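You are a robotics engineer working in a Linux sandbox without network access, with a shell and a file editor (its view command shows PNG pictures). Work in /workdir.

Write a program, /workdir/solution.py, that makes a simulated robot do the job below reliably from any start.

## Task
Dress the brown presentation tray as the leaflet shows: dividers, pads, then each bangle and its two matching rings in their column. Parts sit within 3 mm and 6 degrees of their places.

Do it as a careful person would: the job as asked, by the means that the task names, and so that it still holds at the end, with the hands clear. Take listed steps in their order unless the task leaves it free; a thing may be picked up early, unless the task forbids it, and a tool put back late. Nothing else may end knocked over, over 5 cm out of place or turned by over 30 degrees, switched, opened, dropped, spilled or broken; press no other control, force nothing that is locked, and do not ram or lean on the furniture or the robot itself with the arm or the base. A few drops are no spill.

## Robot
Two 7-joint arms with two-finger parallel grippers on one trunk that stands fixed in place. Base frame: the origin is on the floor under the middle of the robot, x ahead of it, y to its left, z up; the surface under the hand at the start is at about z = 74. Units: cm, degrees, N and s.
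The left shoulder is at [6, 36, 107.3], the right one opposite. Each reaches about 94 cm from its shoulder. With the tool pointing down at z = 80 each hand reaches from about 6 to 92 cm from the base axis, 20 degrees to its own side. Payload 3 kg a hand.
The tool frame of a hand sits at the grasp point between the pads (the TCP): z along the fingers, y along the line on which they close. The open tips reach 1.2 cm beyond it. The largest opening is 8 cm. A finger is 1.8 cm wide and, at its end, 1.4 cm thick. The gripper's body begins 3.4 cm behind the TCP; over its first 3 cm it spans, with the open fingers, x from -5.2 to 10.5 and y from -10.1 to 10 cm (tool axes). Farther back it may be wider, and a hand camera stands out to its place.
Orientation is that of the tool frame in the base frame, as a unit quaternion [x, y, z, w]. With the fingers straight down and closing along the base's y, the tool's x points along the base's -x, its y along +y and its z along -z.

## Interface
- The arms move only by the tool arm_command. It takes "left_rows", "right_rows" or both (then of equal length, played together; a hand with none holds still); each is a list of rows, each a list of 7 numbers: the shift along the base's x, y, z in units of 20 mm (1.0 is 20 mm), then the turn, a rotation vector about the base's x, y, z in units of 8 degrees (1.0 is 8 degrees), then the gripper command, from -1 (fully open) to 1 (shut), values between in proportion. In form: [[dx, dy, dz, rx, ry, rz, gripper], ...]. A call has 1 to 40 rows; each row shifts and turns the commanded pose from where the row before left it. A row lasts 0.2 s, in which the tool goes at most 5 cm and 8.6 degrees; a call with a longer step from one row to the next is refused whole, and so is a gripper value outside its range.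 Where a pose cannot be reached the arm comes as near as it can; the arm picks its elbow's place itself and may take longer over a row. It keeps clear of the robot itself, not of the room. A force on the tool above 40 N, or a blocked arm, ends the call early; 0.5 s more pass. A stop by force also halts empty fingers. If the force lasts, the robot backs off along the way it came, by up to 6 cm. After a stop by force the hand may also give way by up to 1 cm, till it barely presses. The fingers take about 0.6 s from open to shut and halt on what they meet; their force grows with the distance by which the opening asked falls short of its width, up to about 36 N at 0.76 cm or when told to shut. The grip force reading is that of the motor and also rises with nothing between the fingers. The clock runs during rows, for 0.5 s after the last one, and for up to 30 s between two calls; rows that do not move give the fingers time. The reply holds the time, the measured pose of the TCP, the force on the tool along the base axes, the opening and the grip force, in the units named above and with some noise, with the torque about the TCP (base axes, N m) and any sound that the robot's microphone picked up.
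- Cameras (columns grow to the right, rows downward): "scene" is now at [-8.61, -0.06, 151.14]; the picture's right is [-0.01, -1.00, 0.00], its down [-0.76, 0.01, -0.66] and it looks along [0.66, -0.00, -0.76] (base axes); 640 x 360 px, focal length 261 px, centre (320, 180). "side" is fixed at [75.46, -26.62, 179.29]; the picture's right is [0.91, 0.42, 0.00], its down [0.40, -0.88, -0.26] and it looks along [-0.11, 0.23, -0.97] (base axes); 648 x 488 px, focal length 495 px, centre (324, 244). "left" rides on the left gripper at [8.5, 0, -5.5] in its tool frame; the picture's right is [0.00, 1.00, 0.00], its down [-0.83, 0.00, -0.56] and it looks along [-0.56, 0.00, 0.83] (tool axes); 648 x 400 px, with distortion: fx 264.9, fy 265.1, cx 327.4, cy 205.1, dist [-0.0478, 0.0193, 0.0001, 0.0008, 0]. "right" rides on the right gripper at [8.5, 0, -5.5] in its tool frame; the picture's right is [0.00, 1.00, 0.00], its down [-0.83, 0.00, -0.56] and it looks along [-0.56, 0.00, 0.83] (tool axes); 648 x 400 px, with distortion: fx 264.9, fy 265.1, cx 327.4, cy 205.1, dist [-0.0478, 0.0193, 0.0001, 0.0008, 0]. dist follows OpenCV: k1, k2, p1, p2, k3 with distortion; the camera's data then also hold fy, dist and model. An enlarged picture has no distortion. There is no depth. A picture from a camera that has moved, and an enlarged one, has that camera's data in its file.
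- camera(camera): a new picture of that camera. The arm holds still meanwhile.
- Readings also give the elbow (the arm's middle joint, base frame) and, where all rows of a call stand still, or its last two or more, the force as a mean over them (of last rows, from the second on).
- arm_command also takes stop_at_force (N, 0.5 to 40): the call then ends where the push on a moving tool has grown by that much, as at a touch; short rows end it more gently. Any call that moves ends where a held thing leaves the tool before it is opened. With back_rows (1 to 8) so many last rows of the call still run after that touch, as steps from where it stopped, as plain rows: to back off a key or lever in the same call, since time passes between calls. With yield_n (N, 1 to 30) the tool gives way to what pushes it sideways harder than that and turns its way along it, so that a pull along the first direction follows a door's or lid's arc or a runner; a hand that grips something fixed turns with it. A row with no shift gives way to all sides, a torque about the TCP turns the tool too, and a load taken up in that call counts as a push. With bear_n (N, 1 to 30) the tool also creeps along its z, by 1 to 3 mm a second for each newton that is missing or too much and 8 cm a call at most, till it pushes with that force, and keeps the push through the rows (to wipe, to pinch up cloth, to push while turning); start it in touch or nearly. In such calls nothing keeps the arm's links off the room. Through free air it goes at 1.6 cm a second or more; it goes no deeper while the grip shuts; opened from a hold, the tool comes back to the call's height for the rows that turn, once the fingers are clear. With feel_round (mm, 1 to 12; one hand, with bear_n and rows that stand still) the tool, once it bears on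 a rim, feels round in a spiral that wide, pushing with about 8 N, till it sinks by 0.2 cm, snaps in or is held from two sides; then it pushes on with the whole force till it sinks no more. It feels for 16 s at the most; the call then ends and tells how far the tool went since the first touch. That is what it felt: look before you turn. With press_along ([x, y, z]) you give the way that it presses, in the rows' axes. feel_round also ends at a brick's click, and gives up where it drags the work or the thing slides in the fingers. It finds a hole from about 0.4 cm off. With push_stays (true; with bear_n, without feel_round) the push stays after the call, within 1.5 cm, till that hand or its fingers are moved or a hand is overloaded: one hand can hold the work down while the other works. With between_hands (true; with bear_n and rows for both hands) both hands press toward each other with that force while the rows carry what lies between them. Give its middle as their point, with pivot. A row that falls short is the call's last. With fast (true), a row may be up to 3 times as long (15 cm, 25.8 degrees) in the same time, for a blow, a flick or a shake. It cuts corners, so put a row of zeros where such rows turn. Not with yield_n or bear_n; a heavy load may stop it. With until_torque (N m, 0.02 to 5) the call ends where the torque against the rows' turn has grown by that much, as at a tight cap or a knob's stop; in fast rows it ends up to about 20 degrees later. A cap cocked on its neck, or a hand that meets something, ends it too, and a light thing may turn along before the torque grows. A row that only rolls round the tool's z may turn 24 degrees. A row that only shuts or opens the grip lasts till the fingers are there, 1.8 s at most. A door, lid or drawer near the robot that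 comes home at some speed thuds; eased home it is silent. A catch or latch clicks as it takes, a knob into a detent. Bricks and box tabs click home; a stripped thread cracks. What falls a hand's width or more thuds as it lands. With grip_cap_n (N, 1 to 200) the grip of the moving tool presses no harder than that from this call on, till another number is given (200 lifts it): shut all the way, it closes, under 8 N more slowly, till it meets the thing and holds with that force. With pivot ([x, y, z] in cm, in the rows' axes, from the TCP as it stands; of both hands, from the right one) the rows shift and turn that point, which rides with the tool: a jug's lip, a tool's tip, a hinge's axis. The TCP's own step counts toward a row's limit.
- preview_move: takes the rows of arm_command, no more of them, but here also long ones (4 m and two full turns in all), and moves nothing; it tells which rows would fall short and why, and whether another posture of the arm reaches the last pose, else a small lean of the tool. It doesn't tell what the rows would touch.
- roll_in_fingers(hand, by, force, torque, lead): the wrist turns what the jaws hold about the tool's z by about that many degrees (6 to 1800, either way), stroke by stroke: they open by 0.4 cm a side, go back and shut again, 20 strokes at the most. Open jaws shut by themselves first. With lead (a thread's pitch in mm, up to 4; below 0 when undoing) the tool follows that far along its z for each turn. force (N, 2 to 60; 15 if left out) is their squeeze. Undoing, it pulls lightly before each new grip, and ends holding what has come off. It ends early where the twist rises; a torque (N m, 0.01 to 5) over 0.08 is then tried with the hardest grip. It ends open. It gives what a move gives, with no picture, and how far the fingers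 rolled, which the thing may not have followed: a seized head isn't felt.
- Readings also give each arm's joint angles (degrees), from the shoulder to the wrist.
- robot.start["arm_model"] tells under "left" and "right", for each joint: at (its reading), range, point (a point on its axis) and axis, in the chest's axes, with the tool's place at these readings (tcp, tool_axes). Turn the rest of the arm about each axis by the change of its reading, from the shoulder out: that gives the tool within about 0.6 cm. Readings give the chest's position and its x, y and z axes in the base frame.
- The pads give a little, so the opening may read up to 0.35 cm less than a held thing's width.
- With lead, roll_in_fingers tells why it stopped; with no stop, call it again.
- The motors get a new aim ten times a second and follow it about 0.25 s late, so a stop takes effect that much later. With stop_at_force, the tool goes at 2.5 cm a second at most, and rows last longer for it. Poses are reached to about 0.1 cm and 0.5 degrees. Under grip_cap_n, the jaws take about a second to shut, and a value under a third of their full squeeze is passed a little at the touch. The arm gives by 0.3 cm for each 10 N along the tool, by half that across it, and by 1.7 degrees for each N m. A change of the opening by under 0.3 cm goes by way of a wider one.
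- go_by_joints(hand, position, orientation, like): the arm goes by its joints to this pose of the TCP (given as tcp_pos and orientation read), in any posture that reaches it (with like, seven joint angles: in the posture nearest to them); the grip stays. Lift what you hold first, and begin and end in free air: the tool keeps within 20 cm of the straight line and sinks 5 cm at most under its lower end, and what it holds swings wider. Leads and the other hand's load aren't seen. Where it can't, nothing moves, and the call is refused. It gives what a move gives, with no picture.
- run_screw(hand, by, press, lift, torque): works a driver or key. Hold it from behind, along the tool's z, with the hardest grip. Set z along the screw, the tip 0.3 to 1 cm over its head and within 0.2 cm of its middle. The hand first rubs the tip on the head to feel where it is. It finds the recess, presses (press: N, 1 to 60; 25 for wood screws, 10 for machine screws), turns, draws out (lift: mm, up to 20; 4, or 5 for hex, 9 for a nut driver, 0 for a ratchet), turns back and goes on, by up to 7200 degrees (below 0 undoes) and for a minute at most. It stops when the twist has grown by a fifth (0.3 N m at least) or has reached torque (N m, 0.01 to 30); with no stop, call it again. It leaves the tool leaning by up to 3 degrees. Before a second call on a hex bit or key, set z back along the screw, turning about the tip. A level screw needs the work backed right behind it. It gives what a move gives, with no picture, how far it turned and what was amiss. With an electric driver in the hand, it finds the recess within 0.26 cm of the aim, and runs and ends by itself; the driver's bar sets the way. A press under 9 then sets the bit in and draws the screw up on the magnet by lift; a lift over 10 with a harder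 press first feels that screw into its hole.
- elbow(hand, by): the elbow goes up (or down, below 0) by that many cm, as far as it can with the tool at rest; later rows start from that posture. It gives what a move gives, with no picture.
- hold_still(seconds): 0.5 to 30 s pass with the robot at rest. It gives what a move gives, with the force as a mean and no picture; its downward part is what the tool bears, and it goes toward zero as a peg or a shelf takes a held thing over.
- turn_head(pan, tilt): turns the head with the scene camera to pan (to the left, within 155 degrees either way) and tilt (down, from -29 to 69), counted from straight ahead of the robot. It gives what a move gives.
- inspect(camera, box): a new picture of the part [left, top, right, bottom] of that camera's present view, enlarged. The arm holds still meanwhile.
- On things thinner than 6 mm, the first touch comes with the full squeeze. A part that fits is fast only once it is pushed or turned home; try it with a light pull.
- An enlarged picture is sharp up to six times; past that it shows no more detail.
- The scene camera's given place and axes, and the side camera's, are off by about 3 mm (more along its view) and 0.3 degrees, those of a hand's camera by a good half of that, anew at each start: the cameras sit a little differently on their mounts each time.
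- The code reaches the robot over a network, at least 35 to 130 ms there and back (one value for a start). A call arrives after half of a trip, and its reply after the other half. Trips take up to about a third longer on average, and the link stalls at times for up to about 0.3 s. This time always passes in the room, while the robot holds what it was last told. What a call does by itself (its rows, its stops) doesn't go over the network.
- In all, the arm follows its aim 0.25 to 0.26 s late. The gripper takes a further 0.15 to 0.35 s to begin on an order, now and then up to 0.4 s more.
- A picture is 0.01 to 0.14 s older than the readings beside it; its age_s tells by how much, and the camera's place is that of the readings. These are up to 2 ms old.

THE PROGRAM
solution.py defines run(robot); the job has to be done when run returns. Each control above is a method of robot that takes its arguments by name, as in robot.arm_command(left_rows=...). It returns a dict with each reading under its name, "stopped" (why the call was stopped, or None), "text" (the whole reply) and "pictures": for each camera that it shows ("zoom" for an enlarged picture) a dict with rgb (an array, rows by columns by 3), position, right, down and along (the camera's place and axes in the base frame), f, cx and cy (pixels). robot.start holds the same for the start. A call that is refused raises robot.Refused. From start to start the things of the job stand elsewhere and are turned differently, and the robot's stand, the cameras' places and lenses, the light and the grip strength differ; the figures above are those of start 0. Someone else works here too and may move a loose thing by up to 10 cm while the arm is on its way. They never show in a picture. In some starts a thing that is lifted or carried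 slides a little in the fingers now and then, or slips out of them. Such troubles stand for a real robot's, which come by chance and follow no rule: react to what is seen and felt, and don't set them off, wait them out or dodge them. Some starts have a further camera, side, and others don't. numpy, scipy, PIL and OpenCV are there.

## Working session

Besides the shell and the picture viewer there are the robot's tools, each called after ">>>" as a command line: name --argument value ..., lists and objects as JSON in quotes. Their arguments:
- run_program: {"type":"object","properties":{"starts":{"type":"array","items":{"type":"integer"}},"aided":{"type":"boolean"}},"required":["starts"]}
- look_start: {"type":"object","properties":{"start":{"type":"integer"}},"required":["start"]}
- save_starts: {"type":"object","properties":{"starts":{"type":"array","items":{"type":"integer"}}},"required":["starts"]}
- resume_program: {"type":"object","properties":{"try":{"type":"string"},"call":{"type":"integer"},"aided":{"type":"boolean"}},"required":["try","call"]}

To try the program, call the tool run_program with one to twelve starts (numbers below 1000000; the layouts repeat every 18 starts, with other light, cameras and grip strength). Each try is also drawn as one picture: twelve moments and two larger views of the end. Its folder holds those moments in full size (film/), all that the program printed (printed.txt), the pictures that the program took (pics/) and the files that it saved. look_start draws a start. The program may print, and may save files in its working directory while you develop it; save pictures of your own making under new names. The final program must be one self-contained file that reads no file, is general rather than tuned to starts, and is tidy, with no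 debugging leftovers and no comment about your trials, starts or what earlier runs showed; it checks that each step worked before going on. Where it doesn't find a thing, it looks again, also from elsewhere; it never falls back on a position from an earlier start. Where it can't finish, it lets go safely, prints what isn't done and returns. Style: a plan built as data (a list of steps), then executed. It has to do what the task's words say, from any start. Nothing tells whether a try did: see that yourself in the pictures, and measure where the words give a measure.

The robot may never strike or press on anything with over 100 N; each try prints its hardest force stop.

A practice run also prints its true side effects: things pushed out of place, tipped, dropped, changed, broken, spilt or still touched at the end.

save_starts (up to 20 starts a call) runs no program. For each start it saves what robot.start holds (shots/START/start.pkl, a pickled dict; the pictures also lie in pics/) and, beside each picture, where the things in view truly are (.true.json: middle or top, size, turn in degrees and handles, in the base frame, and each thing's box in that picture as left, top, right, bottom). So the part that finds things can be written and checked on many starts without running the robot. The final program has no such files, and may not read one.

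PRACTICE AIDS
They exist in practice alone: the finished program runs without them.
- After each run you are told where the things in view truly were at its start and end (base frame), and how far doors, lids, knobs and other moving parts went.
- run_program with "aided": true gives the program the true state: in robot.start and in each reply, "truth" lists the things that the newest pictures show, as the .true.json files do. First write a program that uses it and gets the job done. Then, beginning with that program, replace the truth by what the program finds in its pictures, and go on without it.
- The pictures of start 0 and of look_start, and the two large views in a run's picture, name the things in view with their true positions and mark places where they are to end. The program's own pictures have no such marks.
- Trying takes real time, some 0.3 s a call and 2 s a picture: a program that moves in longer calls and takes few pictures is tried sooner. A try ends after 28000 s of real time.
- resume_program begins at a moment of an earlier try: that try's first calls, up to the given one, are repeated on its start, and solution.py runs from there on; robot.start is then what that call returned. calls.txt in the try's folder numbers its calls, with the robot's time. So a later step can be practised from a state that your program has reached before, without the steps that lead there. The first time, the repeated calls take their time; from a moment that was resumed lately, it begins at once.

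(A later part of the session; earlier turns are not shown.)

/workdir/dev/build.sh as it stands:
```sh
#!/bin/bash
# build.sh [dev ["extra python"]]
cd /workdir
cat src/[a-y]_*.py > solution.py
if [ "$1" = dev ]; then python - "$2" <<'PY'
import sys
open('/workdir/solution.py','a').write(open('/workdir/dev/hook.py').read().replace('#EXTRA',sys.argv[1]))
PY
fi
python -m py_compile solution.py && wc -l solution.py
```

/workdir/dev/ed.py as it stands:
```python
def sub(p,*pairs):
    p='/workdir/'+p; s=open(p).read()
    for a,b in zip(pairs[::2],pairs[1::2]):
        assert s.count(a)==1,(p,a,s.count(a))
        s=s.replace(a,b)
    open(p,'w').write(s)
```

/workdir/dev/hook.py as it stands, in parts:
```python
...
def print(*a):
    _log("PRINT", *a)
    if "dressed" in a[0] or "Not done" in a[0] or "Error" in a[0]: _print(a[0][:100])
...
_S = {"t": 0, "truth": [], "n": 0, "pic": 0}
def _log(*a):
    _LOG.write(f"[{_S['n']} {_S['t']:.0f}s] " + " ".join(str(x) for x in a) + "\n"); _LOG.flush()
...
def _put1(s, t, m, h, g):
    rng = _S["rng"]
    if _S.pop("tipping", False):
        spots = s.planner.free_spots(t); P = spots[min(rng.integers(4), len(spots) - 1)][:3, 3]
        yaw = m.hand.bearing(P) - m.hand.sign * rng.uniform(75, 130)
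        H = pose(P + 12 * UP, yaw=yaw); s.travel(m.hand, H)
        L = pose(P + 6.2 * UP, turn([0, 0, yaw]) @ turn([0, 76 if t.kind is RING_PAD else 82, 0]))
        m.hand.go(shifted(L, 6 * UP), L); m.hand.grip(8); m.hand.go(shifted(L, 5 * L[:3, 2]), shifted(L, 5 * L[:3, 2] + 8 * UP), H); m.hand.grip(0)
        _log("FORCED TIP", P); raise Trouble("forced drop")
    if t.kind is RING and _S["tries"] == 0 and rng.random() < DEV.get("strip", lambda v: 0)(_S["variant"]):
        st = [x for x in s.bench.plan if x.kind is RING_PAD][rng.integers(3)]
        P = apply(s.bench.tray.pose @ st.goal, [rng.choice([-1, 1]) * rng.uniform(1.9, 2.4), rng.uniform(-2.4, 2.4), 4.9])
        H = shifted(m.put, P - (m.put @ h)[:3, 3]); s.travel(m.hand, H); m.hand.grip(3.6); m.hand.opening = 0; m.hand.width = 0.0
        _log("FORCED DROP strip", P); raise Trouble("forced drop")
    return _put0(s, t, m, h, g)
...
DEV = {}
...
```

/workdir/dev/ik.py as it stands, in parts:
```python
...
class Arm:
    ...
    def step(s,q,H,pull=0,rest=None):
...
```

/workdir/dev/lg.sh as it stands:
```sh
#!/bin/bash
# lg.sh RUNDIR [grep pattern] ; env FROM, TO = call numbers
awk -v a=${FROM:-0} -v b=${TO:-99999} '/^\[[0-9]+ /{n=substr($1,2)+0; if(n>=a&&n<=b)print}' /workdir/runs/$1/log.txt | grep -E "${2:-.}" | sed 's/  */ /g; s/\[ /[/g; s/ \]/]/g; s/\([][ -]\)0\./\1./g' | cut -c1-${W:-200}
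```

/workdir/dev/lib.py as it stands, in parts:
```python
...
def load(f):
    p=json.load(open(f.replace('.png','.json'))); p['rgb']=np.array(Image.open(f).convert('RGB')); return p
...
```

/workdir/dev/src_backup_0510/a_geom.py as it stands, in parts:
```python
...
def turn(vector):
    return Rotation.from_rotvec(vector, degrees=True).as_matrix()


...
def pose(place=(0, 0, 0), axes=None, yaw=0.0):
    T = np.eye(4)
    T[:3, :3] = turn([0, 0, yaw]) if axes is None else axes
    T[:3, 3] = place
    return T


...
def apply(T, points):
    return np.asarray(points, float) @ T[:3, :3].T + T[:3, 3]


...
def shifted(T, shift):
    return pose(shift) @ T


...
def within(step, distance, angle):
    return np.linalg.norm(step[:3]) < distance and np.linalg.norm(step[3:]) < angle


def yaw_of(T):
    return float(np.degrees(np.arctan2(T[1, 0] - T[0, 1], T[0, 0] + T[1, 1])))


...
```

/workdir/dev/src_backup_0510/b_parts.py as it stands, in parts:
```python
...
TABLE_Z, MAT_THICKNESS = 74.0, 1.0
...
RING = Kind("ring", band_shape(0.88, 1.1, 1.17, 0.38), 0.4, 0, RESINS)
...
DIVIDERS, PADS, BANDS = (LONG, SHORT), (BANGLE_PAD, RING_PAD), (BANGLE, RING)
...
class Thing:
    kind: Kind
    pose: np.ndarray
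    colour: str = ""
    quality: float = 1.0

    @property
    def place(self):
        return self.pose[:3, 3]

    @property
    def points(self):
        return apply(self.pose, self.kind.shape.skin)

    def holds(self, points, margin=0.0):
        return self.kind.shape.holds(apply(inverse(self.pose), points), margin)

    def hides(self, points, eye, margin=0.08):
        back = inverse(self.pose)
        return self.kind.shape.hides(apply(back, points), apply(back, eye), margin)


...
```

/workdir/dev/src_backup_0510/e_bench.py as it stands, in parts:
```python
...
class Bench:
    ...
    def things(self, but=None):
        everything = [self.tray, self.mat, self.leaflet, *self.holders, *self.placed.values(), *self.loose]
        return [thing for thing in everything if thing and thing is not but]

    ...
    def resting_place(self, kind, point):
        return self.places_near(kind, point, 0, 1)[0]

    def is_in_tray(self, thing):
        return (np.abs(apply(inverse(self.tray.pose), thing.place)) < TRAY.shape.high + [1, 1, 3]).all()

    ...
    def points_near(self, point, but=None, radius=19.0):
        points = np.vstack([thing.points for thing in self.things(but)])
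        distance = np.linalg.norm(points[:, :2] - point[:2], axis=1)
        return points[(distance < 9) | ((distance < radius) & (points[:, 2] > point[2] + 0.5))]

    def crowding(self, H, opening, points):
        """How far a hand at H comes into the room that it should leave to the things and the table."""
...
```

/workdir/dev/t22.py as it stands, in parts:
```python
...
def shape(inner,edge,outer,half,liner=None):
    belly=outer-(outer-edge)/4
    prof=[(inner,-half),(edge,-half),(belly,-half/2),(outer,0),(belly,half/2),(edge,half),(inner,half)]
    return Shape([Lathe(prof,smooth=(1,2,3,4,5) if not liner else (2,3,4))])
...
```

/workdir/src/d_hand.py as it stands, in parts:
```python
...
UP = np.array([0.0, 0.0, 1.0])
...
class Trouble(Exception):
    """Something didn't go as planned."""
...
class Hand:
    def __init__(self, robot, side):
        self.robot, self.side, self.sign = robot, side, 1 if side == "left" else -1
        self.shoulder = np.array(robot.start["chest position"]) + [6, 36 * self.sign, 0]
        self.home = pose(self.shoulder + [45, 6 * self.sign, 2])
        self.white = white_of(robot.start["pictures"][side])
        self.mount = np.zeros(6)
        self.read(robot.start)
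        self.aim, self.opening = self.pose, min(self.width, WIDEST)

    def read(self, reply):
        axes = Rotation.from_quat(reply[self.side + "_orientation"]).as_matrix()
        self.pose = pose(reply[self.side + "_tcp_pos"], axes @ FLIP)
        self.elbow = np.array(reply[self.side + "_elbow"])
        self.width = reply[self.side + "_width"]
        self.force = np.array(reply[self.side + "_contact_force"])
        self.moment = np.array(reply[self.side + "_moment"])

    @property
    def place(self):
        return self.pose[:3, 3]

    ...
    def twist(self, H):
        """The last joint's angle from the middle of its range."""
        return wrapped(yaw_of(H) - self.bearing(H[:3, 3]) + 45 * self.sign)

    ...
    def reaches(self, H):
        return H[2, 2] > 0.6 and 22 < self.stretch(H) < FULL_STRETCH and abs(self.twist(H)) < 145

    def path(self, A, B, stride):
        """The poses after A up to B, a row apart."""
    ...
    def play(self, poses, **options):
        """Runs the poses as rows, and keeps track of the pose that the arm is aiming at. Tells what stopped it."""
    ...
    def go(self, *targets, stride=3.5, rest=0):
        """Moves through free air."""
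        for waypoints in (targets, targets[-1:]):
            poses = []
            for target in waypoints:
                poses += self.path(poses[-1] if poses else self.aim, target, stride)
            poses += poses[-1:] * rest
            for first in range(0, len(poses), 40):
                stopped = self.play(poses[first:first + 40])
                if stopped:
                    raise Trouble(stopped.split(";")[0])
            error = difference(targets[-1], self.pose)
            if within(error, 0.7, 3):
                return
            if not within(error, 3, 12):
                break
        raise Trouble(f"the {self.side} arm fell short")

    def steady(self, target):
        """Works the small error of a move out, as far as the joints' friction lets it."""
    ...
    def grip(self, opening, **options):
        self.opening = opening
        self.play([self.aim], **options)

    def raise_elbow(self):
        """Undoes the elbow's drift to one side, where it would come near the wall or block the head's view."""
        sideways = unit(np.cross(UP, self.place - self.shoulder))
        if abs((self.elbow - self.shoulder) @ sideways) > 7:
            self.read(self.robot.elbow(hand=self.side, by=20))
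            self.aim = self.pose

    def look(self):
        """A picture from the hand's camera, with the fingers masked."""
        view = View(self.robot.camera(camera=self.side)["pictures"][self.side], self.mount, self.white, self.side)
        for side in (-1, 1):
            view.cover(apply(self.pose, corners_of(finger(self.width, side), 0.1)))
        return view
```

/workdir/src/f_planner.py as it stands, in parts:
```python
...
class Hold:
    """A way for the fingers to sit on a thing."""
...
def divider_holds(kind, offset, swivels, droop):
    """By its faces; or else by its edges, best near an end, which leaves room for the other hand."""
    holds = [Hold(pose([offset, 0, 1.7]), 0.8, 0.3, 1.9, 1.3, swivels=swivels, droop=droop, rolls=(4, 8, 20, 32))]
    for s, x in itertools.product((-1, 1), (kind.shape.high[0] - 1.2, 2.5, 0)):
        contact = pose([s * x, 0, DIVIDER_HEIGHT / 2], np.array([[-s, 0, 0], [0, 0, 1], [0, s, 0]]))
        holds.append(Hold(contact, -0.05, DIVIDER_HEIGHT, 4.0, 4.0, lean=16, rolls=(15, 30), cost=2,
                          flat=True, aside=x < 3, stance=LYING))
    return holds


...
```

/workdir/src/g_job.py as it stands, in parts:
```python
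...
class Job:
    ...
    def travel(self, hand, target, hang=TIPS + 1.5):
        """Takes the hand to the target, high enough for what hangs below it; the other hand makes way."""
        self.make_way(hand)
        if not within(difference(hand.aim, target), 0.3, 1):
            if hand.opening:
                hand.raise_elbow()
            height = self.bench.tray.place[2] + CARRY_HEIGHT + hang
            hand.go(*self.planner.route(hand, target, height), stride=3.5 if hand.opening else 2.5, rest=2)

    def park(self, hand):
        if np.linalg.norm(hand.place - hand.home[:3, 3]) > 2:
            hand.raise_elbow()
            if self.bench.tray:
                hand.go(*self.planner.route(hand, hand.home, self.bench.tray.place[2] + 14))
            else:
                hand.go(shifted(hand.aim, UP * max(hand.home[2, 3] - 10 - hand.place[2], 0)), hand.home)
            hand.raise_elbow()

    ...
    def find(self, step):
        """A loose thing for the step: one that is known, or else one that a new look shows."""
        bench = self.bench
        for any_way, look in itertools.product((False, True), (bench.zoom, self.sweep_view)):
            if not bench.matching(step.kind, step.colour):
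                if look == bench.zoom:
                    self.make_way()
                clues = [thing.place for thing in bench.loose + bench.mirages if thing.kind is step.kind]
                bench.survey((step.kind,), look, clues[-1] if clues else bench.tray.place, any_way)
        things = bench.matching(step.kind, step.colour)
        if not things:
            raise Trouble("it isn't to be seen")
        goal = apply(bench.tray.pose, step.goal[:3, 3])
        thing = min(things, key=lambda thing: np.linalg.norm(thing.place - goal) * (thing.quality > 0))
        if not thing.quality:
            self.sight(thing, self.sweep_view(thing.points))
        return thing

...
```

```bash
cd /workdir && cat > dev/e1.py <<'E'
import sys; sys.path.insert(0,'dev')
from ed import sub
sub('src/b_parts.py','''    quality: float = 1.0
''','''    quality: float = 1.0                # of its last sighting; 0 where its pose is a guess
    tries: int = 0                      # how often a hand has gone for it
''')
sub('src/g_job.py','''        goal = apply(bench.tray.pose, step.goal[:3, 3])
        thing = min(things, key=lambda thing: np.linalg.norm(thing.place - goal) * (thing.quality > 0))
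        if not thing.quality:
''','''
        def rank(thing):
            """What has gone astray comes first, what has given much trouble last."""
            astray = not thing.quality or bench.is_in_tray(thing)
            distance = np.linalg.norm(thing.place - apply(bench.tray.pose, step.goal[:3, 3]))
            return thing.tries // (4 if astray else 2), not astray, distance

        thing = min(things, key=rank)
        thing.tries += 1
        if not thing.quality:
''')
sub('src/f_planner.py','''    """By its faces; or else by its edges, best near an end, which leaves room for the other hand."""
    holds = [Hold(pose([offset, 0, 1.7]), 0.8, 0.3, 1.9, 1.3, swivels=swivels, droop=droop, rolls=(4, 8, 20, 32))]
''','''    """By its faces, deep or shallow; or else by its edges, best near an end, which leaves room for the other hand."""
    holds = [Hold(pose([offset, 0, z]), depth, 0.3, 1.9, 1.3, swivels=swivels, droop=droop, rolls=(4, 8, 20, 32), cost=cost)
             for z, depth, cost in ((1.7, 0.8, 0), (2.2, 0.3, 4))]
''')
sub('dev/hook.py','''    if t.kind is RING and _S["tries"] == 0 and rng''','''    if t.kind in DIVIDERS and _S["tries"] == 0 and rng.random() < DEV.get("flat", lambda *a: 0)(_S["step"], _S["variant"]):
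        b = s.bench; others = cKDTree(np.vstack([o.points for o in b.things(t) if o is not b.mat])[:, :2])
        for _ in range(3000):
            P = b.resting_place(t.kind, apply(b.tray.pose, [rng.uniform(-30, 10), rng.uniform(-40, 20), 0])); yaw = rng.uniform(-180, 180)
            H = pose(P + 4.0 * UP, turn([0, 0, yaw]) @ turn([rng.choice([-28, 28]), 0, 0])) @ pose(axes=m.grasp.frame[:3, :3])
            if m.hand.reaches(H) and abs(m.hand.twist(H)) < 110 and P[0] > 38 and others.query(apply(H @ h, t.kind.shape.skin)[:, :2])[0].min() > 3 and b.crowding(H, 4, b.points_near(P, t)) < 0.3: break
        s.travel(m.hand, pose(H[:3, 3] + 6 * UP, yaw=yaw_of(H))); m.hand.go(shifted(H, 3 * UP), H); m.hand.grip(7); m.hand.go(shifted(H, 6 * H[:3, 2])); m.hand.grip(0); m.hand.width = 0.0
        _log("FORCED FLAT", P, yaw); raise Trouble("forced drop")
    if t.kind is RING and _S["tries"] == 0 and rng''')
E
python dev/e1.py; dev/build.sh dev 'DEV["flat"]=lambda name,v: 1.0 if ("long" in name or "left" in name) else 0
DEV["drop"]=lambda name,tries,v: 0
DEV["stop"]=lambda name,v,t: "pad" in name or "right" in name or t>700
DEV["troubles"]=7'
```

```text
2045 solution.py
```

>>> run_program --starts '[168,169,170,171,172,173]' --aided true

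```text
start 168: the program ran to its end; ended at 397 s after 172 calls; force stops 0; side effects: none; picture: runs/025_start168/film.png
truly, at the start (base frame, cm): long divider middle [71.9, -22.5, 76.5], turned -90.0 degrees; short divider middle [65.5, -22.5, 76.5], turned -90.0 degrees; short divider middle [68.7, -22.5, 76.5], turned -90.0 degrees; bangle pad middle [46.7, 42.9, 76.6], turned -70.0 degrees; red resin bangle middle [69.9, 27.9, 75.8], turned 2.0 degrees; ring pad middle [70.9, 45.4, 77.0], turned 104.0 degrees; yellow resin ring middle [55.5, -18.5, 76.4], turned -90.0 degrees; yellow resin ring middle [50.5, -13.5, 76.4], turned -90.0 degrees; bangle pad middle [48.2, 5.9, 76.6], turned -19.0 degrees; green resin bangle middle [80.4, 31.7, 74.8], turned -112.0 degrees; ring pad middle [60.0, 33.1, 77.0], turned -90.0 degrees; red resin ring middle [50.5, -23.5, 76.4], turned -90.0 degrees; red resin ring middle [55.5, -13.5, 76.4], turned -90.0 degrees; bangle pad middle [57.6, 45.2, 76.6], turned 96.0 degrees; yellow resin bangle middle [49.7, 32.7, 75.8], turned -157.0 degrees; ring pad middle [41.4, 21.4, 76.0], turned -106.0 degrees
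truly, at the end (base frame, cm): long divider middle [62.6, 5.2, 76.7], turned -90.0 degrees; short divider middle [62.6, 8.9, 76.7], turned 180.0 degrees; short divider middle [68.8, -22.5, 76.5], turned -90.0 degrees; bangle pad middle [46.7, 42.9, 76.6], turned -70.0 degrees; red resin bangle middle [69.9, 27.9, 75.8], turned 2.0 degrees; ring pad middle [70.9, 45.4, 77.0], turned 104.0 degrees; yellow resin ring middle [55.6, -18.5, 76.4], turned -90.0 degrees; yellow resin ring middle [50.6, -13.5, 76.4], turned -90.0 degrees; bangle pad middle [48.3, 5.9, 76.6], turned -19.0 degrees; green resin bangle middle [80.4, 31.7, 74.8], turned -112.0 degrees; ring pad middle [60.0, 33.1, 77.0], turned -90.0 degrees; red resin ring middle [50.6, -23.5, 76.4], turned -90.0 degrees; red resin ring middle [55.6, -13.5, 76.4], turned -90.0 degrees; bangle pad middle [57.6, 45.2, 76.6], turned 96.0 degrees; yellow resin bangle middle [49.7, 32.7, 75.8], turned -156.0 degrees; ring pad middle [41.4, 21.4, 76.0], turned -106.0 degrees

start 169: the program ran to its end; ended at 402 s after 166 calls; force stops 0; side effects: none; picture: runs/025_start169/film.png
truly, at the start (base frame, cm): long divider middle [71.9, -32.5, 76.5], turned -90.0 degrees; short divider middle [65.5, -32.5, 76.5], turned -90.0 degrees; short divider middle [68.7, -32.5, 76.5], turned -90.0 degrees; bangle pad middle [41.0, 31.8, 75.6], turned -118.0 degrees; red resin bangle middle [69.3, 14.5, 75.8], turned -90.0 degrees; ring pad middle [44.4, 5.0, 76.6], turned -2.0 degrees; yellow resin ring middle [55.5, -28.5, 76.4], turned -90.0 degrees; yellow resin ring middle [50.5, -23.5, 76.4], turned -90.0 degrees; bangle pad middle [79.9, 29.2, 75.6], turned 152.0 degrees; green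 resin bangle middle [69.3, 32.5, 75.8], turned -90.0 degrees; ring pad middle [42.5, 18.8, 76.0], turned 90.0 degrees; red resin ring middle [50.5, -33.5, 76.4], turned -90.0 degrees; red resin ring middle [55.5, -23.5, 76.4], turned -90.0 degrees; bangle pad middle [60.0, 32.5, 76.6], turned -90.0 degrees; yellow resin bangle middle [69.3, 23.5, 75.8], turned -90.0 degrees; ring pad middle [46.0, -6.9, 76.9], turned -27.0 degrees
truly, at the end (base frame, cm): long divider middle [62.4, -5.1, 76.7], turned 90.0 degrees; short divider middle [62.4, -1.4, 76.7], turned 0.0 degrees; short divider middle [68.6, -32.5, 76.5], turned -90.0 degrees; bangle pad middle [41.0, 31.8, 75.6], turned -118.0 degrees; red resin bangle middle [69.3, 14.5, 75.8], turned -90.0 degrees; ring pad middle [44.3, 5.0, 76.6], turned -2.0 degrees; yellow resin ring middle [55.4, -28.5, 76.4], turned -90.0 degrees; yellow resin ring middle [50.4, -23.5, 76.4], turned -90.0 degrees; bangle pad middle [79.9, 29.2, 75.6], turned 152.0 degrees; green resin bangle middle [69.3, 32.5, 75.8], turned -90.0 degrees; ring pad middle [42.5, 18.8, 76.0], turned 90.0 degrees; red resin ring middle [50.4, -33.5, 76.4], turned -90.0 degrees; red resin ring middle [55.4, -23.5, 76.4], turned -90.0 degrees; bangle pad middle [60.0, 32.5, 76.6], turned -90.0 degrees; yellow resin bangle middle [69.3, 23.5, 75.8], turned -90.0 degrees; ring pad middle [45.9, -6.9, 76.9], turned -27.0 degrees

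start 170: the program ran to its end; ended at 139 s after 87 calls; force stops 0; side effects: none; picture: runs/025_start170/film.png
truly, at the start (base frame, cm): long divider middle [76.9, -22.5, 76.5], turned -90.0 degrees; short divider middle [70.5, -22.5, 76.5], turned -90.0 degrees; short divider middle [73.7, -22.5, 76.5], turned -90.0 degrees; bangle pad middle [56.0, 33.1, 76.6], turned -90.0 degrees; red resin bangle middle [74.3, 24.5, 75.8], turned -90.0 degrees; ring pad middle [46.3, 43.0, 76.0], turned -117.0 degrees; yellow resin ring middle [60.5, -18.5, 76.4], turned -90.0 degrees; yellow resin ring middle [55.5, -13.5, 76.4], turned -90.0 degrees; bangle pad middle [48.7, 14.6, 76.2], turned 166.0 degrees; green resin bangle middle [75.3, 46.5, 75.8], turned 85.0 degrees; ring pad middle [66.2, 22.4, 77.0], turned 0.0 degrees; red resin ring middle [55.5, -23.5, 76.4], turned -90.0 degrees; red resin ring middle [60.5, -13.5, 76.4], turned -90.0 degrees; bangle pad middle [65.0, 42.5, 76.6], turned -90.0 degrees; yellow resin bangle middle [75.2, 34.9, 75.8], turned -32.0 degrees; ring pad middle [47.5, 24.1, 76.0], turned 3.0 degrees
truly, at the end (base frame, cm): long divider middle [40.7, -19.4, 74.1], turned -52.0 degrees; short divider middle [70.5, -22.5, 76.5], turned -90.0 degrees; short divider middle [73.7, -22.5, 76.5], turned -90.0 degrees; bangle pad middle [56.0, 33.1, 76.6], turned -90.0 degrees; red resin bangle middle [74.3, 24.5, 75.8], turned -90.0 degrees; ring pad middle [46.3, 43.0, 76.0], turned -117.0 degrees; yellow resin ring middle [60.5, -18.5, 76.4], turned -90.0 degrees; yellow resin ring middle [55.5, -13.5, 76.4], turned -90.0 degrees; bangle pad middle [48.7, 14.6, 76.2], turned 166.0 degrees; green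 resin bangle middle [75.3, 46.5, 75.8], turned 85.0 degrees; ring pad middle [66.2, 22.4, 77.0], turned 0.0 degrees; red resin ring middle [55.5, -23.5, 76.4], turned -90.0 degrees; red resin ring middle [60.5, -13.5, 76.4], turned -90.0 degrees; bangle pad middle [65.0, 42.5, 76.6], turned -90.0 degrees; yellow resin bangle middle [75.2, 34.9, 75.8], turned -32.0 degrees; ring pad middle [47.5, 24.1, 76.0], turned 3.0 degrees

start 171: the program ran to its end; ended at 473 s after 175 calls; force stops 0; side effects: none; picture: runs/025_start171/film.png
truly, at the start (base frame, cm): long divider middle [76.9, -32.5, 76.5], turned -90.0 degrees; short divider middle [70.5, -32.5, 76.5], turned -90.0 degrees; short divider middle [73.7, -32.5, 76.5], turned -90.0 degrees; bangle pad middle [63.9, 13.4, 76.6], turned 141.0 degrees; red resin bangle middle [75.0, 12.9, 75.8], turned -100.0 degrees; ring pad middle [56.0, 32.5, 77.0], turned -90.0 degrees; yellow resin ring middle [60.5, -28.5, 76.4], turned -90.0 degrees; yellow resin ring middle [55.5, -23.5, 76.4], turned -90.0 degrees; bangle pad middle [45.6, 25.6, 75.6], turned 55.0 degrees; green resin bangle middle [84.5, 25.5, 74.8], turned -176.0 degrees; ring pad middle [65.0, 23.1, 77.0], turned -90.0 degrees; red resin ring middle [55.5, -33.5, 76.4], turned -90.0 degrees; red resin ring middle [60.5, -23.5, 76.4], turned -90.0 degrees; bangle pad middle [75.3, 22.5, 76.6], turned 165.0 degrees; yellow resin bangle middle [78.9, 34.4, 75.8], turned -86.0 degrees; ring pad middle [49.7, 8.1, 76.7], turned 171.0 degrees
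truly, at the end (base frame, cm): long divider middle [67.4, -5.0, 76.7], turned -90.0 degrees; short divider middle [67.4, -1.3, 76.7], turned 0.0 degrees; short divider middle [73.5, -32.5, 76.5], turned -90.0 degrees; bangle pad middle [63.8, 13.4, 76.6], turned 141.0 degrees; red resin bangle middle [74.9, 12.9, 75.8], turned -100.0 degrees; ring pad middle [56.0, 32.5, 77.0], turned -90.0 degrees; yellow resin ring middle [60.3, -28.5, 76.4], turned -90.0 degrees; yellow resin ring middle [55.3, -23.5, 76.4], turned -90.0 degrees; bangle pad middle [45.6, 25.6, 75.6], turned 55.0 degrees; green resin bangle middle [84.5, 25.5, 74.8], turned -176.0 degrees; ring pad middle [65.0, 23.1, 77.0], turned -90.0 degrees; red resin ring middle [55.3, -33.5, 76.4], turned -90.0 degrees; red resin ring middle [60.3, -23.5, 76.4], turned -90.0 degrees; bangle pad middle [75.3, 22.5, 76.6], turned 165.0 degrees; yellow resin bangle middle [78.9, 34.3, 75.8], turned -86.0 degrees; ring pad middle [49.7, 8.1, 76.7], turned 172.0 degrees

start 172: the program ran to its end; ended at 276 s after 138 calls; force stops 0; side effects: none; picture: runs/025_start172/film.png
truly, at the start (base frame, cm): long divider middle [71.9, -22.5, 76.5], turned -90.0 degrees; short divider middle [65.5, -22.5, 76.5], turned -90.0 degrees; short divider middle [68.7, -22.5, 76.5], turned -90.0 degrees; bangle pad middle [43.9, 33.1, 76.2], turned -110.0 degrees; red resin bangle middle [68.4, 33.0, 75.8], turned 27.0 degrees; ring pad middle [54.0, 46.1, 77.0], turned 76.0 degrees; yellow resin ring middle [55.5, -18.5, 76.4], turned -90.0 degrees; yellow resin ring middle [50.5, -13.5, 76.4], turned -90.0 degrees; bangle pad middle [41.7, 7.7, 76.1], turned 130.0 degrees; green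 resin bangle middle [74.2, 45.2, 75.6], turned 30.0 degrees; ring pad middle [41.7, 18.2, 76.0], turned 100.0 degrees; red resin ring middle [50.5, -23.5, 76.4], turned -90.0 degrees; red resin ring middle [55.5, -13.5, 76.4], turned -90.0 degrees; bangle pad middle [64.5, 43.6, 76.6], turned 0.0 degrees; yellow resin bangle middle [79.5, 32.5, 74.8], turned 154.0 degrees; ring pad middle [54.8, 29.3, 77.0], turned -68.0 degrees
truly, at the end (base frame, cm): long divider middle [62.7, 5.0, 76.7], turned -90.0 degrees; short divider middle [40.9, -27.0, 74.7], turned 137.0 degrees; short divider middle [69.0, -22.5, 76.5], turned -90.0 degrees; bangle pad middle [43.9, 33.1, 76.2], turned -111.0 degrees; red resin bangle middle [68.5, 33.0, 75.8], turned 27.0 degrees; ring pad middle [54.0, 46.1, 77.0], turned 76.0 degrees; yellow resin ring middle [55.8, -18.5, 76.4], turned -90.0 degrees; yellow resin ring middle [50.7, -13.6, 76.4], turned -90.0 degrees; bangle pad middle [41.8, 7.6, 76.1], turned 130.0 degrees; green resin bangle middle [74.2, 45.3, 75.6], turned 30.0 degrees; ring pad middle [41.7, 18.2, 76.0], turned 100.0 degrees; red resin ring middle [50.8, -23.6, 76.4], turned -90.0 degrees; red resin ring middle [55.7, -13.5, 76.4], turned -90.0 degrees; bangle pad middle [64.5, 43.6, 76.6], turned 0.0 degrees; yellow resin bangle middle [79.5, 32.5, 74.8], turned 154.0 degrees; ring pad middle [54.9, 29.3, 77.0], turned -68.0 degrees

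start 173: the program ran to its end; ended at 407 s after 168 calls; force stops 0; side effects: none; picture: runs/025_start173/film.png
truly, at the start (base frame, cm): long divider middle [76.9, -32.5, 76.5], turned -90.0 degrees; short divider middle [70.5, -32.5, 76.5], turned -90.0 degrees; short divider middle [73.7, -32.5, 76.5], turned -90.0 degrees; bangle pad middle [56.0, 23.1, 76.6], turned -90.0 degrees; red resin bangle middle [83.2, 37.0, 74.8], turned 97.0 degrees; ring pad middle [48.6, 34.3, 76.6], turned -151.0 degrees; yellow resin ring middle [60.5, -28.5, 76.4], turned -90.0 degrees; yellow resin ring middle [55.5, -23.5, 76.4], turned -90.0 degrees; bangle pad middle [65.0, 13.7, 76.6], turned -90.0 degrees; green resin bangle middle [74.3, 32.5, 75.8], turned -90.0 degrees; ring pad middle [84.3, 25.4, 76.5], turned 120.0 degrees; red resin ring middle [55.5, -33.5, 76.4], turned -90.0 degrees; red resin ring middle [60.5, -23.5, 76.4], turned -90.0 degrees; bangle pad middle [46.2, 21.8, 75.6], turned 47.0 degrees; yellow resin bangle middle [74.3, 23.5, 75.8], turned -90.0 degrees; ring pad middle [45.8, 1.7, 76.0], turned 36.0 degrees
truly, at the end (base frame, cm): long divider middle [67.5, -4.9, 76.7], turned -90.0 degrees; short divider middle [67.5, -1.1, 76.7], turned -180.0 degrees; short divider middle [73.7, -32.5, 76.5], turned -90.0 degrees; bangle pad middle [56.0, 23.1, 76.6], turned -90.0 degrees; red resin bangle middle [83.2, 37.0, 74.8], turned 97.0 degrees; ring pad middle [48.5, 34.3, 76.6], turned -152.0 degrees; yellow resin ring middle [60.6, -28.5, 76.4], turned -90.0 degrees; yellow resin ring middle [55.6, -23.5, 76.4], turned -90.0 degrees; bangle pad middle [65.0, 13.7, 76.6], turned -90.0 degrees; green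 resin bangle middle [74.3, 32.5, 75.8], turned -90.0 degrees; ring pad middle [84.3, 25.4, 76.5], turned 120.0 degrees; red resin ring middle [55.6, -33.5, 76.4], turned -90.0 degrees; red resin ring middle [60.6, -23.5, 76.4], turned -90.0 degrees; bangle pad middle [46.2, 21.8, 75.6], turned 47.0 degrees; yellow resin bangle middle [74.3, 23.5, 75.8], turned -90.0 degrees; ring pad middle [45.8, 1.7, 76.0], turned 36.0 degrees
```

```bash
cd /workdir; for s in 168 169 171 173; do echo "== $s"; W=150 dev/lg.sh 025_start$s 'TROUBLE|FORCED|handed|STOP|aside|preview|AGAIN' | head -30; done; for s in 170 172; do echo "== $s"; W=220 dev/lg.sh 025_start$s 'TROUBLE|FORCED|handed|STOP|aside|preview|AGAIN|choose|sight' | tail -14;  tail -5 runs/025_start$s/log.txt | cut -c1-200; done
```

```text
== 168
[54 110s] FORCED FLAT [39.15 -3.43 74.01] -2.070822106166986
[57 114s] TROUBLE forced drop 
[88 206s] handed [49.78 .05 100.39] yaw 42.0 tilt 65.5 [.89, .71] est-true [-.16 -.2 -.09] TILT 66 z 101.0
[122 262s] FORCED FLAT [41.19 -29.58 74.01] -31.062864489787813
[125 267s] TROUBLE forced drop 
[154 359s] handed [50.09 .11 100.2] yaw 134.7 tilt 64.9 [.84, .7] est-true [.04 -.05 -.07] TILT 65 z 100.8
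== 169
[55 114s] FORCED FLAT [40.15 -29.49 73.93] 106.06468261292969
[58 118s] TROUBLE forced drop 
[86 211s] handed [50.31 -5.93 100.38] yaw -125.4 tilt 26.5 [.83, .73] est-true [.05 .19 -.] TILT 26 z 101.5
[117 263s] FORCED FLAT [46.18 -42.93 73.93] 141.0608813951726
[120 267s] TROUBLE forced drop 
[149 373s] handed [50.04 -6.02 100.32] yaw -125.3 tilt 25.0 [.83, .77] est-true [.12 .1 -.14] TILT 25 z 101.6
== 171
[54 115s] FORCED FLAT [38.48 -2.54 73.99] 107.99730691323032
[57 119s] TROUBLE forced drop 
[88 217s] handed [50.11 5.8 100.24] yaw -55.7 tilt 25.7 [.88, .66] est-true [-.03 -.11 -.04] TILT 26 z 101.4
[120 271s] FORCED FLAT [38.73 -28.91 73.99] -15.622590239794022
[123 275s] TROUBLE forced drop 
[158 442s] handed [49.8 .03 100.47] yaw 137.4 tilt 64.2 [.89, .67] est-true [-.04 .06 .01] TILT 64 z 101.0
== 173
[55 111s] FORCED FLAT [39.92 -5.35 73.99] 132.35699390733396
[58 115s] TROUBLE forced drop 
[86 202s] handed [50. -.21 100.49] yaw 138.0 tilt 64.1 [.84, .64] est-true [.15 -.17 .03] TILT 64 z 101.0
[118 262s] FORCED FLAT [46.29 -35.08 73.99] -57.34613383926617
[121 266s] TROUBLE forced drop 
[149 367s] handed [49.97 -5.92 100.15] yaw -122.2 tilt 25.4 [.87, .82] est-true [-.07 -.02 -.02] TILT 25 z 101.3
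== 170
[54 112s] FORCED FLAT [41.3 -19.13 73.98] 128.44539594591458
[57 117s] TROUBLE the right arm fell short 
[58 117s] preview right hand would fall short: row 1, 2 (row 1: the arm would meet the robot's body; short by 2.7 cm and 50.0 degrees; another posture of the arm reaches the last pose)
[60 119s] TROUBLE the right arm fell short 
[61 119s] preview right hand would fall short: row 1, 2 (row 1: the arm would meet the robot's body; short by 2.7 cm and 49.0 degrees; another posture of the arm reaches the last pose)
[63 121s] TROUBLE the right arm fell short 
[64 121s] preview right hand would fall short: row 1, 2 (row 1: the arm would meet the robot's body; short by 2.7 cm and 49.0 degrees; another posture of the arm reaches the last pose)
[66 122s] TROUBLE the right arm fell short 
[67 122s] preview right hand would fall short: row 1, 2 (row 1: the arm would meet the robot's body; short by 2.8 cm and 50.0 degrees; another posture of the arm reaches the last pose)
[69 124s] TROUBLE the right arm fell short 
[70 124s] preview right hand would fall short: row 1, 2 (row 1: the arm would meet the robot's body; short by 2.7 cm and 50.0 degrees; another posture of the arm reaches the last pose)
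[72 126s] TROUBLE the right arm fell short 
[85 137s] preview right hand would fall short: row 1, 2 (row 1: the arm would meet the robot's body; short by 2.6 cm and 48.0 degrees; another posture of the arm reaches the last pose)
[87 139s] TROUBLE the right arm fell short 

[87 139s] PRINT ^^^^^^^^^^^^^^^^^^^^^^^^^^^^^^^
KeyboardInterrupt: dev stop

[87 139s] END cpu 50.568344328
== 172
[124 271s] TROUBLE the right arm fell short 
[125 271s] preview right hand would fall short: row 1 (row 1: joint 5, 6 at its end (1 is at the shoulder); short by 5.1 cm and 40.0 degrees; another posture of the arm reaches the last pose)
[127 273s] TROUBLE the right arm fell short 
[128 273s] preview right hand would fall short: row 1, 2, 3, 4, 5, 6, 7 (row 1: joint 5, 6 at its end (1 is at the shoulder); short by 11.8 cm and 45.0 degrees; another posture of the arm reaches the last pose)
[129 273s] preview right hand would fall short: row 1, 2, 3, 4, 5, 6, 7 (row 1: joint 5, 6 at its end (1 is at the shoulder); short by 11.8 cm and 45.0 degrees; another posture of the arm reaches the last pose)
[130 273s] preview right hand would fall short: row 1, 2, 3, 4, 5, 6, 7 (row 1: joint 5, 6 at its end (1 is at the shoulder); short by 11.1 cm and 41.0 degrees; another posture of the arm reaches the last pose)
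[131 273s] preview right hand would fall short: row 1, 2, 3, 4, 5, 6, 7 (row 1: joint 5, 6 at its end (1 is at the shoulder); short by 12.5 cm and 49.0 degrees; another posture of the arm reaches the last pose)
[132 273s] preview right hand would fall short: row 1, 2, 3, 4, 5, 6, 7 (row 1: joint 5, 6 at its end (1 is at the shoulder); short by 11.1 cm and 41.0 degrees; another posture of the arm reaches the last pose)
[133 273s] preview right hand would fall short: row 1, 2, 3, 4, 5, 6, 7 (row 1: joint 5, 6 at its end (1 is at the shoulder); short by 12.5 cm and 49.0 degrees; another posture of the arm reaches the last pose)
[134 273s] preview right hand would fall short: row 1, 2, 3, 4, 5, 6, 7 (row 1: joint 5, 6 at its end (1 is at the shoulder); short by 9.6 cm and 36.0 degrees; another posture of the arm reaches the last pose)
[135 273s] preview right hand would fall short: row 2, 3, 4, 5, 6, 7, 8 (row 2: joint 5, 6 at its end (1 is at the shoulder); short by 13.1 cm and 53.0 degrees; another posture of the arm reaches the last pose)
[135 273s] TROUBLE no hand can bring it there 
[136 273s] preview right hand would fall short: row 1 (row 1: joint 5, 6 at its end (1 is at the shoulder); short by 22.0 cm and 43.0 degrees; another posture of the arm reaches the last pose)
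[138 276s] TROUBLE the right arm fell short 

[138 276s] PRINT ^^^^^^^^^^^^^^^^^^^^^^^^^^^^^^^
KeyboardInterrupt: dev stop

[138 276s] END cpu 101.957236759
```

```bash
cd /workdir && python - <<'E'
import pickle,numpy as np
np.set_printoptions(precision=0,suppress=True,linewidth=150)
for r,a,b in (('025_start170',48,64),('025_start172',110,128)):
    print(r)
    for j in pickle.load(open(f'runs/{r}/joints.pkl','rb')):
        if a<=j[0]<=b and j[1]!='camera': print(j[0],j[1],np.array(j[3]),np.array(j[5]))
E
W=220 FROM=112 TO=124 dev/lg.sh 025_start172 | head
```

```text
025_start170
48 arm_command [-21.  61.  36.  83. -22.  43. -75.] [ 77. -23.  77.]
49 arm_command [-21.  61.  36.  83. -22.  43. -75.] [ 77. -23.  77.]
50 arm_command [-44.  10.  64. 157. -25.  20. -89.] [ 41. -19.  84.]
51 arm_command [ -33.   35.   35.  161.  -32.  -23. -107.] [ 41. -19.  78.]
52 arm_command [ -34.   35.   35.  161.  -32.  -23. -107.] [ 41. -19.  78.]
53 arm_command [-61.  28.  53. 166. -48. -13. -97.] [ 40. -22.  83.]
54 arm_command [-61.  28.  53. 166. -48. -13. -97.] [ 40. -22.  83.]
55 arm_command [-61.  28.  53. 166. -48. -13. -97.] [ 40. -22.  83.]
56 arm_command [-81.  36.  68. 163. -77.   2. -73.] [ 40. -22.  86.]
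57 arm_command [-81.  36.  68. 163. -77.   2. -73.] [ 40. -22.  86.]
59 elbow [-81.  36.  68. 163. -77.   2. -73.] [ 40. -22.  86.]
60 arm_command [-81.  36.  68. 163. -77.   2. -73.] [ 40. -22.  86.]
62 elbow [-81.  36.  68. 163. -77.   2. -73.] [ 40. -22.  86.]
63 arm_command [-81.  36.  68. 163. -77.   2. -73.] [ 40. -22.  86.]
025_start172
110 arm_command [-26.  46.  37. 110. -43.  39. -52.] [ 66. -24.  77.]
111 arm_command [-22.  -4.  40. 167.  10.  16.  49.] [ 38. -27.  84.]
112 arm_command [-12.  15.  26. 155. 137.  14. -83.] [ 38. -27.  78.]
113 arm_command [-12.  15.  26. 155. 137.  14. -83.] [ 38. -27.  78.]
114 arm_command [-16.  -3.  33. 166. 114.  18. -54.] [ 37. -29.  83.]
115 arm_command [-16.  -4.  33. 166. 114.  18. -54.] [ 37. -29.  83.]
116 arm_command [-16.  -4.  33. 166. 114.  18. -54.] [ 37. -29.  83.]
117 arm_command [-13. -14.  32. 170. 102.  21. -37.] [ 37. -29.  86.]
118 arm_command [ 79. -33. -65. 159. 131. -17. -82.] [ 37. -29.  90.]
120 elbow [ 78. -30. -67. 157. 142. -15. -96.] [ 37. -29.  90.]
121 arm_command [  82.  -23.  -77.  140.  163.  -33. -135.] [ 41. -33.  96.]
123 elbow [  82.  -23.  -77.  140.  163.  -33. -135.] [ 41. -33.  96.]
124 arm_command [  82.  -24.  -76.  140.  163.  -33. -135.] [ 41. -33.  96.]
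126 elbow [  82.  -24.  -76.  140.  163.  -33. -135.] [ 41. -33.  96.]
127 arm_command [  82.  -23.  -77.  139.  163.  -33. -136.] [ 41. -33.  96.]
[115 260s] FORCED FLAT [38.48 -27.24 74.02] -40.834893572560986
[118 267s] TROUBLE forced drop 
[118 267s] PRINT left short divider: forced drop
[118 267s] STEP left short divider cpu 101
[119 267s] preview right hand would fall short: row 1 (row 1: joint 5, 6 at its end (1 is at the shoulder); short by .6 cm and 14.0 degrees; another posture of the arm reaches the last pose)
[120 268s] elbow right [10.51 -51.17 135.44] [10.75 -50.01 136.38]
[121 270s] TROUBLE the right arm fell short 
[121 270s] PRINT left short divider: the right arm fell short
[121 270s] STEP left short divider cpu 102
[122 270s] preview right hand would fall short: row 1 (row 1: joint 5, 6 at its end (1 is at the shoulder); short by 5.1 cm and 40.0 degrees; another posture of the arm reaches the last pose)
```

```bash
cd /workdir && python - <<'E'
import pickle,numpy as np,glob
np.set_printoptions(precision=0,suppress=True,linewidth=150)
for pat in ('023','024','025','021'):
  out=[]
  for f in sorted(glob.glob(f'runs/{pat}_*/joints.pkl')):
    J=pickle.load(open(f,'rb')); Q=np.array([j[2] for j in J]+[j[3] for j in J]); out.append(f"{f[14:17]}:{np.abs(Q[:,2]).max():.0f}/{np.abs(Q[:,4]).max():.0f}")
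  print(pat,*out)
E
cat > dev/e1.py <<'E'
import sys; sys.path.insert(0,'dev')
from ed import sub
sub('src/d_hand.py','''        self.mount = np.zeros(6)
        self.read(robot.start)
''','''        self.mount = np.zeros(6)
        self.read(robot.start)
        self.first_joints, self.shortfalls = self.joints, 0
''','''        self.elbow = np.array(reply[self.side + "_elbow"])
''','''        self.elbow, self.joints = np.array(reply[self.side + "_elbow"]), reply[self.side + "_joint angles"]
''','''        self.moment = np.array(reply[self.side + "_moment"])
''','','''            if within(error, 0.7, 3):
                return
            if not within(error, 3, 12):
                break
''','''            if within(error, 0.7, 3):
                self.shortfalls = 0
                return
            if not within(error, 3, 12):
                break
        self.shortfalls += 1
''','''    def look(self):
''','''    def untangle(self):
        """Brings an arm that is stuck, or whose wrist has flipped over, back to its first posture."""
        if self.shortfalls > 1 or max(abs(self.joints[2]), abs(self.joints[4])) > 125:
            self.play(self.path(self.aim, shifted(self.aim, UP * max(TABLE_Z + 18 - self.place[2], 0)), 2.5))
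            free = self.shoulder + [42, -12 * self.sign, 2]
            self.read(self.robot.go_by_joints(hand=self.side, position=free.tolist(), orientation=[0, 1, 0, 0], like=self.first_joints))
            self.aim, self.shortfalls = self.pose, 0

    def look(self):
''')
sub('src/g_job.py','''    def park(self, hand):
        if np''','''    def park(self, hand):
        hand.untangle()
        if np''','''            if hand.opening:
                hand.raise_elbow()
            height''','''            if hand.opening:
                hand.untangle()
                hand.raise_elbow()
            height''')
E
python dev/e1.py; grep -n "moment" src/*.py; cat >> dev/hook.py <<'E'

_unt = Hand.untangle
def _untangle(s):
    n, q = _S["n"], s.joints; _unt(s)
    if _S["n"] > n: _log("UNTANGLE", s.side, q, s.joints, s.place)
Hand.untangle = _untangle
E
```

```text
023 140:37/40 141:36/37 142:40/43 143:42/47 144:43/69 145:40/51 146:39/38 147:40/47 148:36/47 149:39/34 150:40/41 151:38/51
024 160:39/46 161:32/47 162:33/43 163:30/42 164:36/44 165:31/44 166:56/51 167:46/46
025 168:160/72 169:148/126 170:68/77 171:148/99 172:77/163 173:146/141
021
```

```bash
cd /workdir && python - <<'E'
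import pickle,numpy as np,glob
np.set_printoptions(precision=0,suppress=True,linewidth=150)
for s in (168,169,171,173):
    J=pickle.load(open(f'runs/025_start{s}/joints.pkl','rb')); print(s); last=None
    for k in (2,3):
      flag=[max(abs(j[k][2]),abs(j[k][4]))>100 for j in J]
      for i,j in enumerate(J):
        if i and (flag[i]!=flag[i-1]):
            for jj in (J[i-1],j): print('  LR'[k],jj[0],jj[1][:5],np.array(jj[k]),np.array(jj[k+2]),end='  |')
            print()
E
```

```text
168
R 57 arm_c [-59.  21.  94. 158.  15.   7.  21.] [39. -6. 90.]  |R 59 elbow [-60.  12. 101. 156.  46.  12.  -2.] [39. -6. 90.]  |
R 117 arm_c [-132.  -47.  142.  110.   45.   39. -108.] [ 66. -25.  77.]  |R 118 arm_c [-73. -30.  96. 158.  61.  34.  -1.] [ 41. -30.  84.]  |
R 118 arm_c [-73. -30.  96. 158.  61.  34.  -1.] [ 41. -30.  84.]  |R 119 arm_c [-84. -52. 116. 145.  46.  49.  19.] [ 41. -30.  78.]  |
R 123 arm_c [-77. -50. 106. 143.  39.  56.  23.] [ 43. -27.  83.]  |R 124 arm_c [-73. -48.  99. 144.  36.  60.  24.] [ 43. -27.  86.]  |
169
R 51 arm_c [-21.  -2.  33. 166.   4.  16. -92.] [ 40. -30.  84.]  |R 52 arm_c [ -23.   15.   35.  159. -126.   37.   33.] [ 40. -29.  78.]  |
R 57 arm_c [ -21.  -12.   38.  168. -107.   19.   22.] [ 37. -28.  86.]  |R 58 arm_c [ -5. -23.  21. 173. -87.  16.  -0.] [ 37. -28.  90.]  |
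R 119 arm_c [-112.   22.   89.  162.   24.   12. -189.] [ 44. -45.  86.]  |R 120 arm_c [-134.   22.  110.  162.   18.   19. -182.] [ 44. -45.  90.]  |
R 140 arm_c [-150.  -30.  148.  142.   71.   16. -209.] [ 49. -46.  77.]  |R 141 arm_c [ -43.  -37.   71.  139.   40.   55. -139.] [ 47. -11. 102.]  |
R 141 arm_c [ -43.  -37.   71.  139.   40.   55. -139.] [ 47. -11. 102.]  |R 142 arm_c [-112.  -34.  115.  110.   59.  121.  -67.] [ 47. -12. 102.]  |
R 151 arm_c [-140.  -46.  122.   77.   63.  140.  -64.] [ 58. -20. 109.]  |R 152 arm_c [-91. -56.  65. 130.  49.  85. -46.] [ 51. -42. 109.]  |
171
R 141 arm_c [ 19.  -4. -13. 166.  -2.  18. -82.] [ 40. -32.  84.]  |R 144 arm_c [-69. -36. 107. 166.  85.  34. -28.] [ 34. -30.  79.]  |
R 148 arm_c [-80. -43. 120. 162.  99.  36. -38.] [ 34. -30.  75.]  |R 149 arm_c [-76. -44.  95. 111.  47.  71.  17.] [ 55.  -4. 102.]  |
R 149 arm_c [-76. -44.  95. 111.  47.  71.  17.] [ 55.  -4. 102.]  |R 150 arm_c [ -77.   -6.  110.  132.   30.   24. -128.] [ 55.  -4. 102.]  |
173
R 51 arm_c [-16.  20.  53. 144. -34.  29. -66.] [40. -5. 84.]  |R 52 arm_c [  -3.   30.   34.  137. -141.   13.   31.] [40. -5. 78.]  |
R 58 arm_c [   1.    2.   27.  148. -114.   -6.   11.] [38. -7. 90.]  |R 60 arm_c [ 50. -12. -16. 157.  -6.  34.   4.] [ 38. -14.  92.]  |
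R 120 arm_c [-94.  28.  93. 167.  50. -14.   1.] [ 44. -37.  86.]  |R 121 arm_c [-128.   19.  129.  168.   52.    0.    5.] [ 44. -37.  90.]  |
R 140 arm_c [-135.  -36.  138.  140.   74.   23. -183.] [ 50. -43.  76.]  |R 141 arm_c [ -47.  -40.   74.  137.   42.   59. -121.] [ 47. -12. 102.]  |
R 141 arm_c [ -47.  -40.   74.  137.   42.   59. -121.] [ 47. -12. 102.]  |R 142 arm_c [-112.  -34.  115.  110.   59.  120.  -67.] [ 47. -12. 102.]  |
R 151 arm_c [-140.  -46.  122.   76.   63.  140.  -63.] [ 59. -20. 109.]  |R 152 arm_c [-91. -56.  65. 130.  50.  85. -47.] [ 51. -42. 109.]  |
```

```bash
cd /workdir && dev/build.sh dev 'DEV["flat"]=lambda name,v: 1.0 if ("long" in name or "left" in name) else 0
DEV["drop"]=lambda name,tries,v: 0
DEV["stop"]=lambda name,v,t: "pad" in name or "right" in name or t>700
DEV["troubles"]=7'
```

```text
2063 solution.py
```

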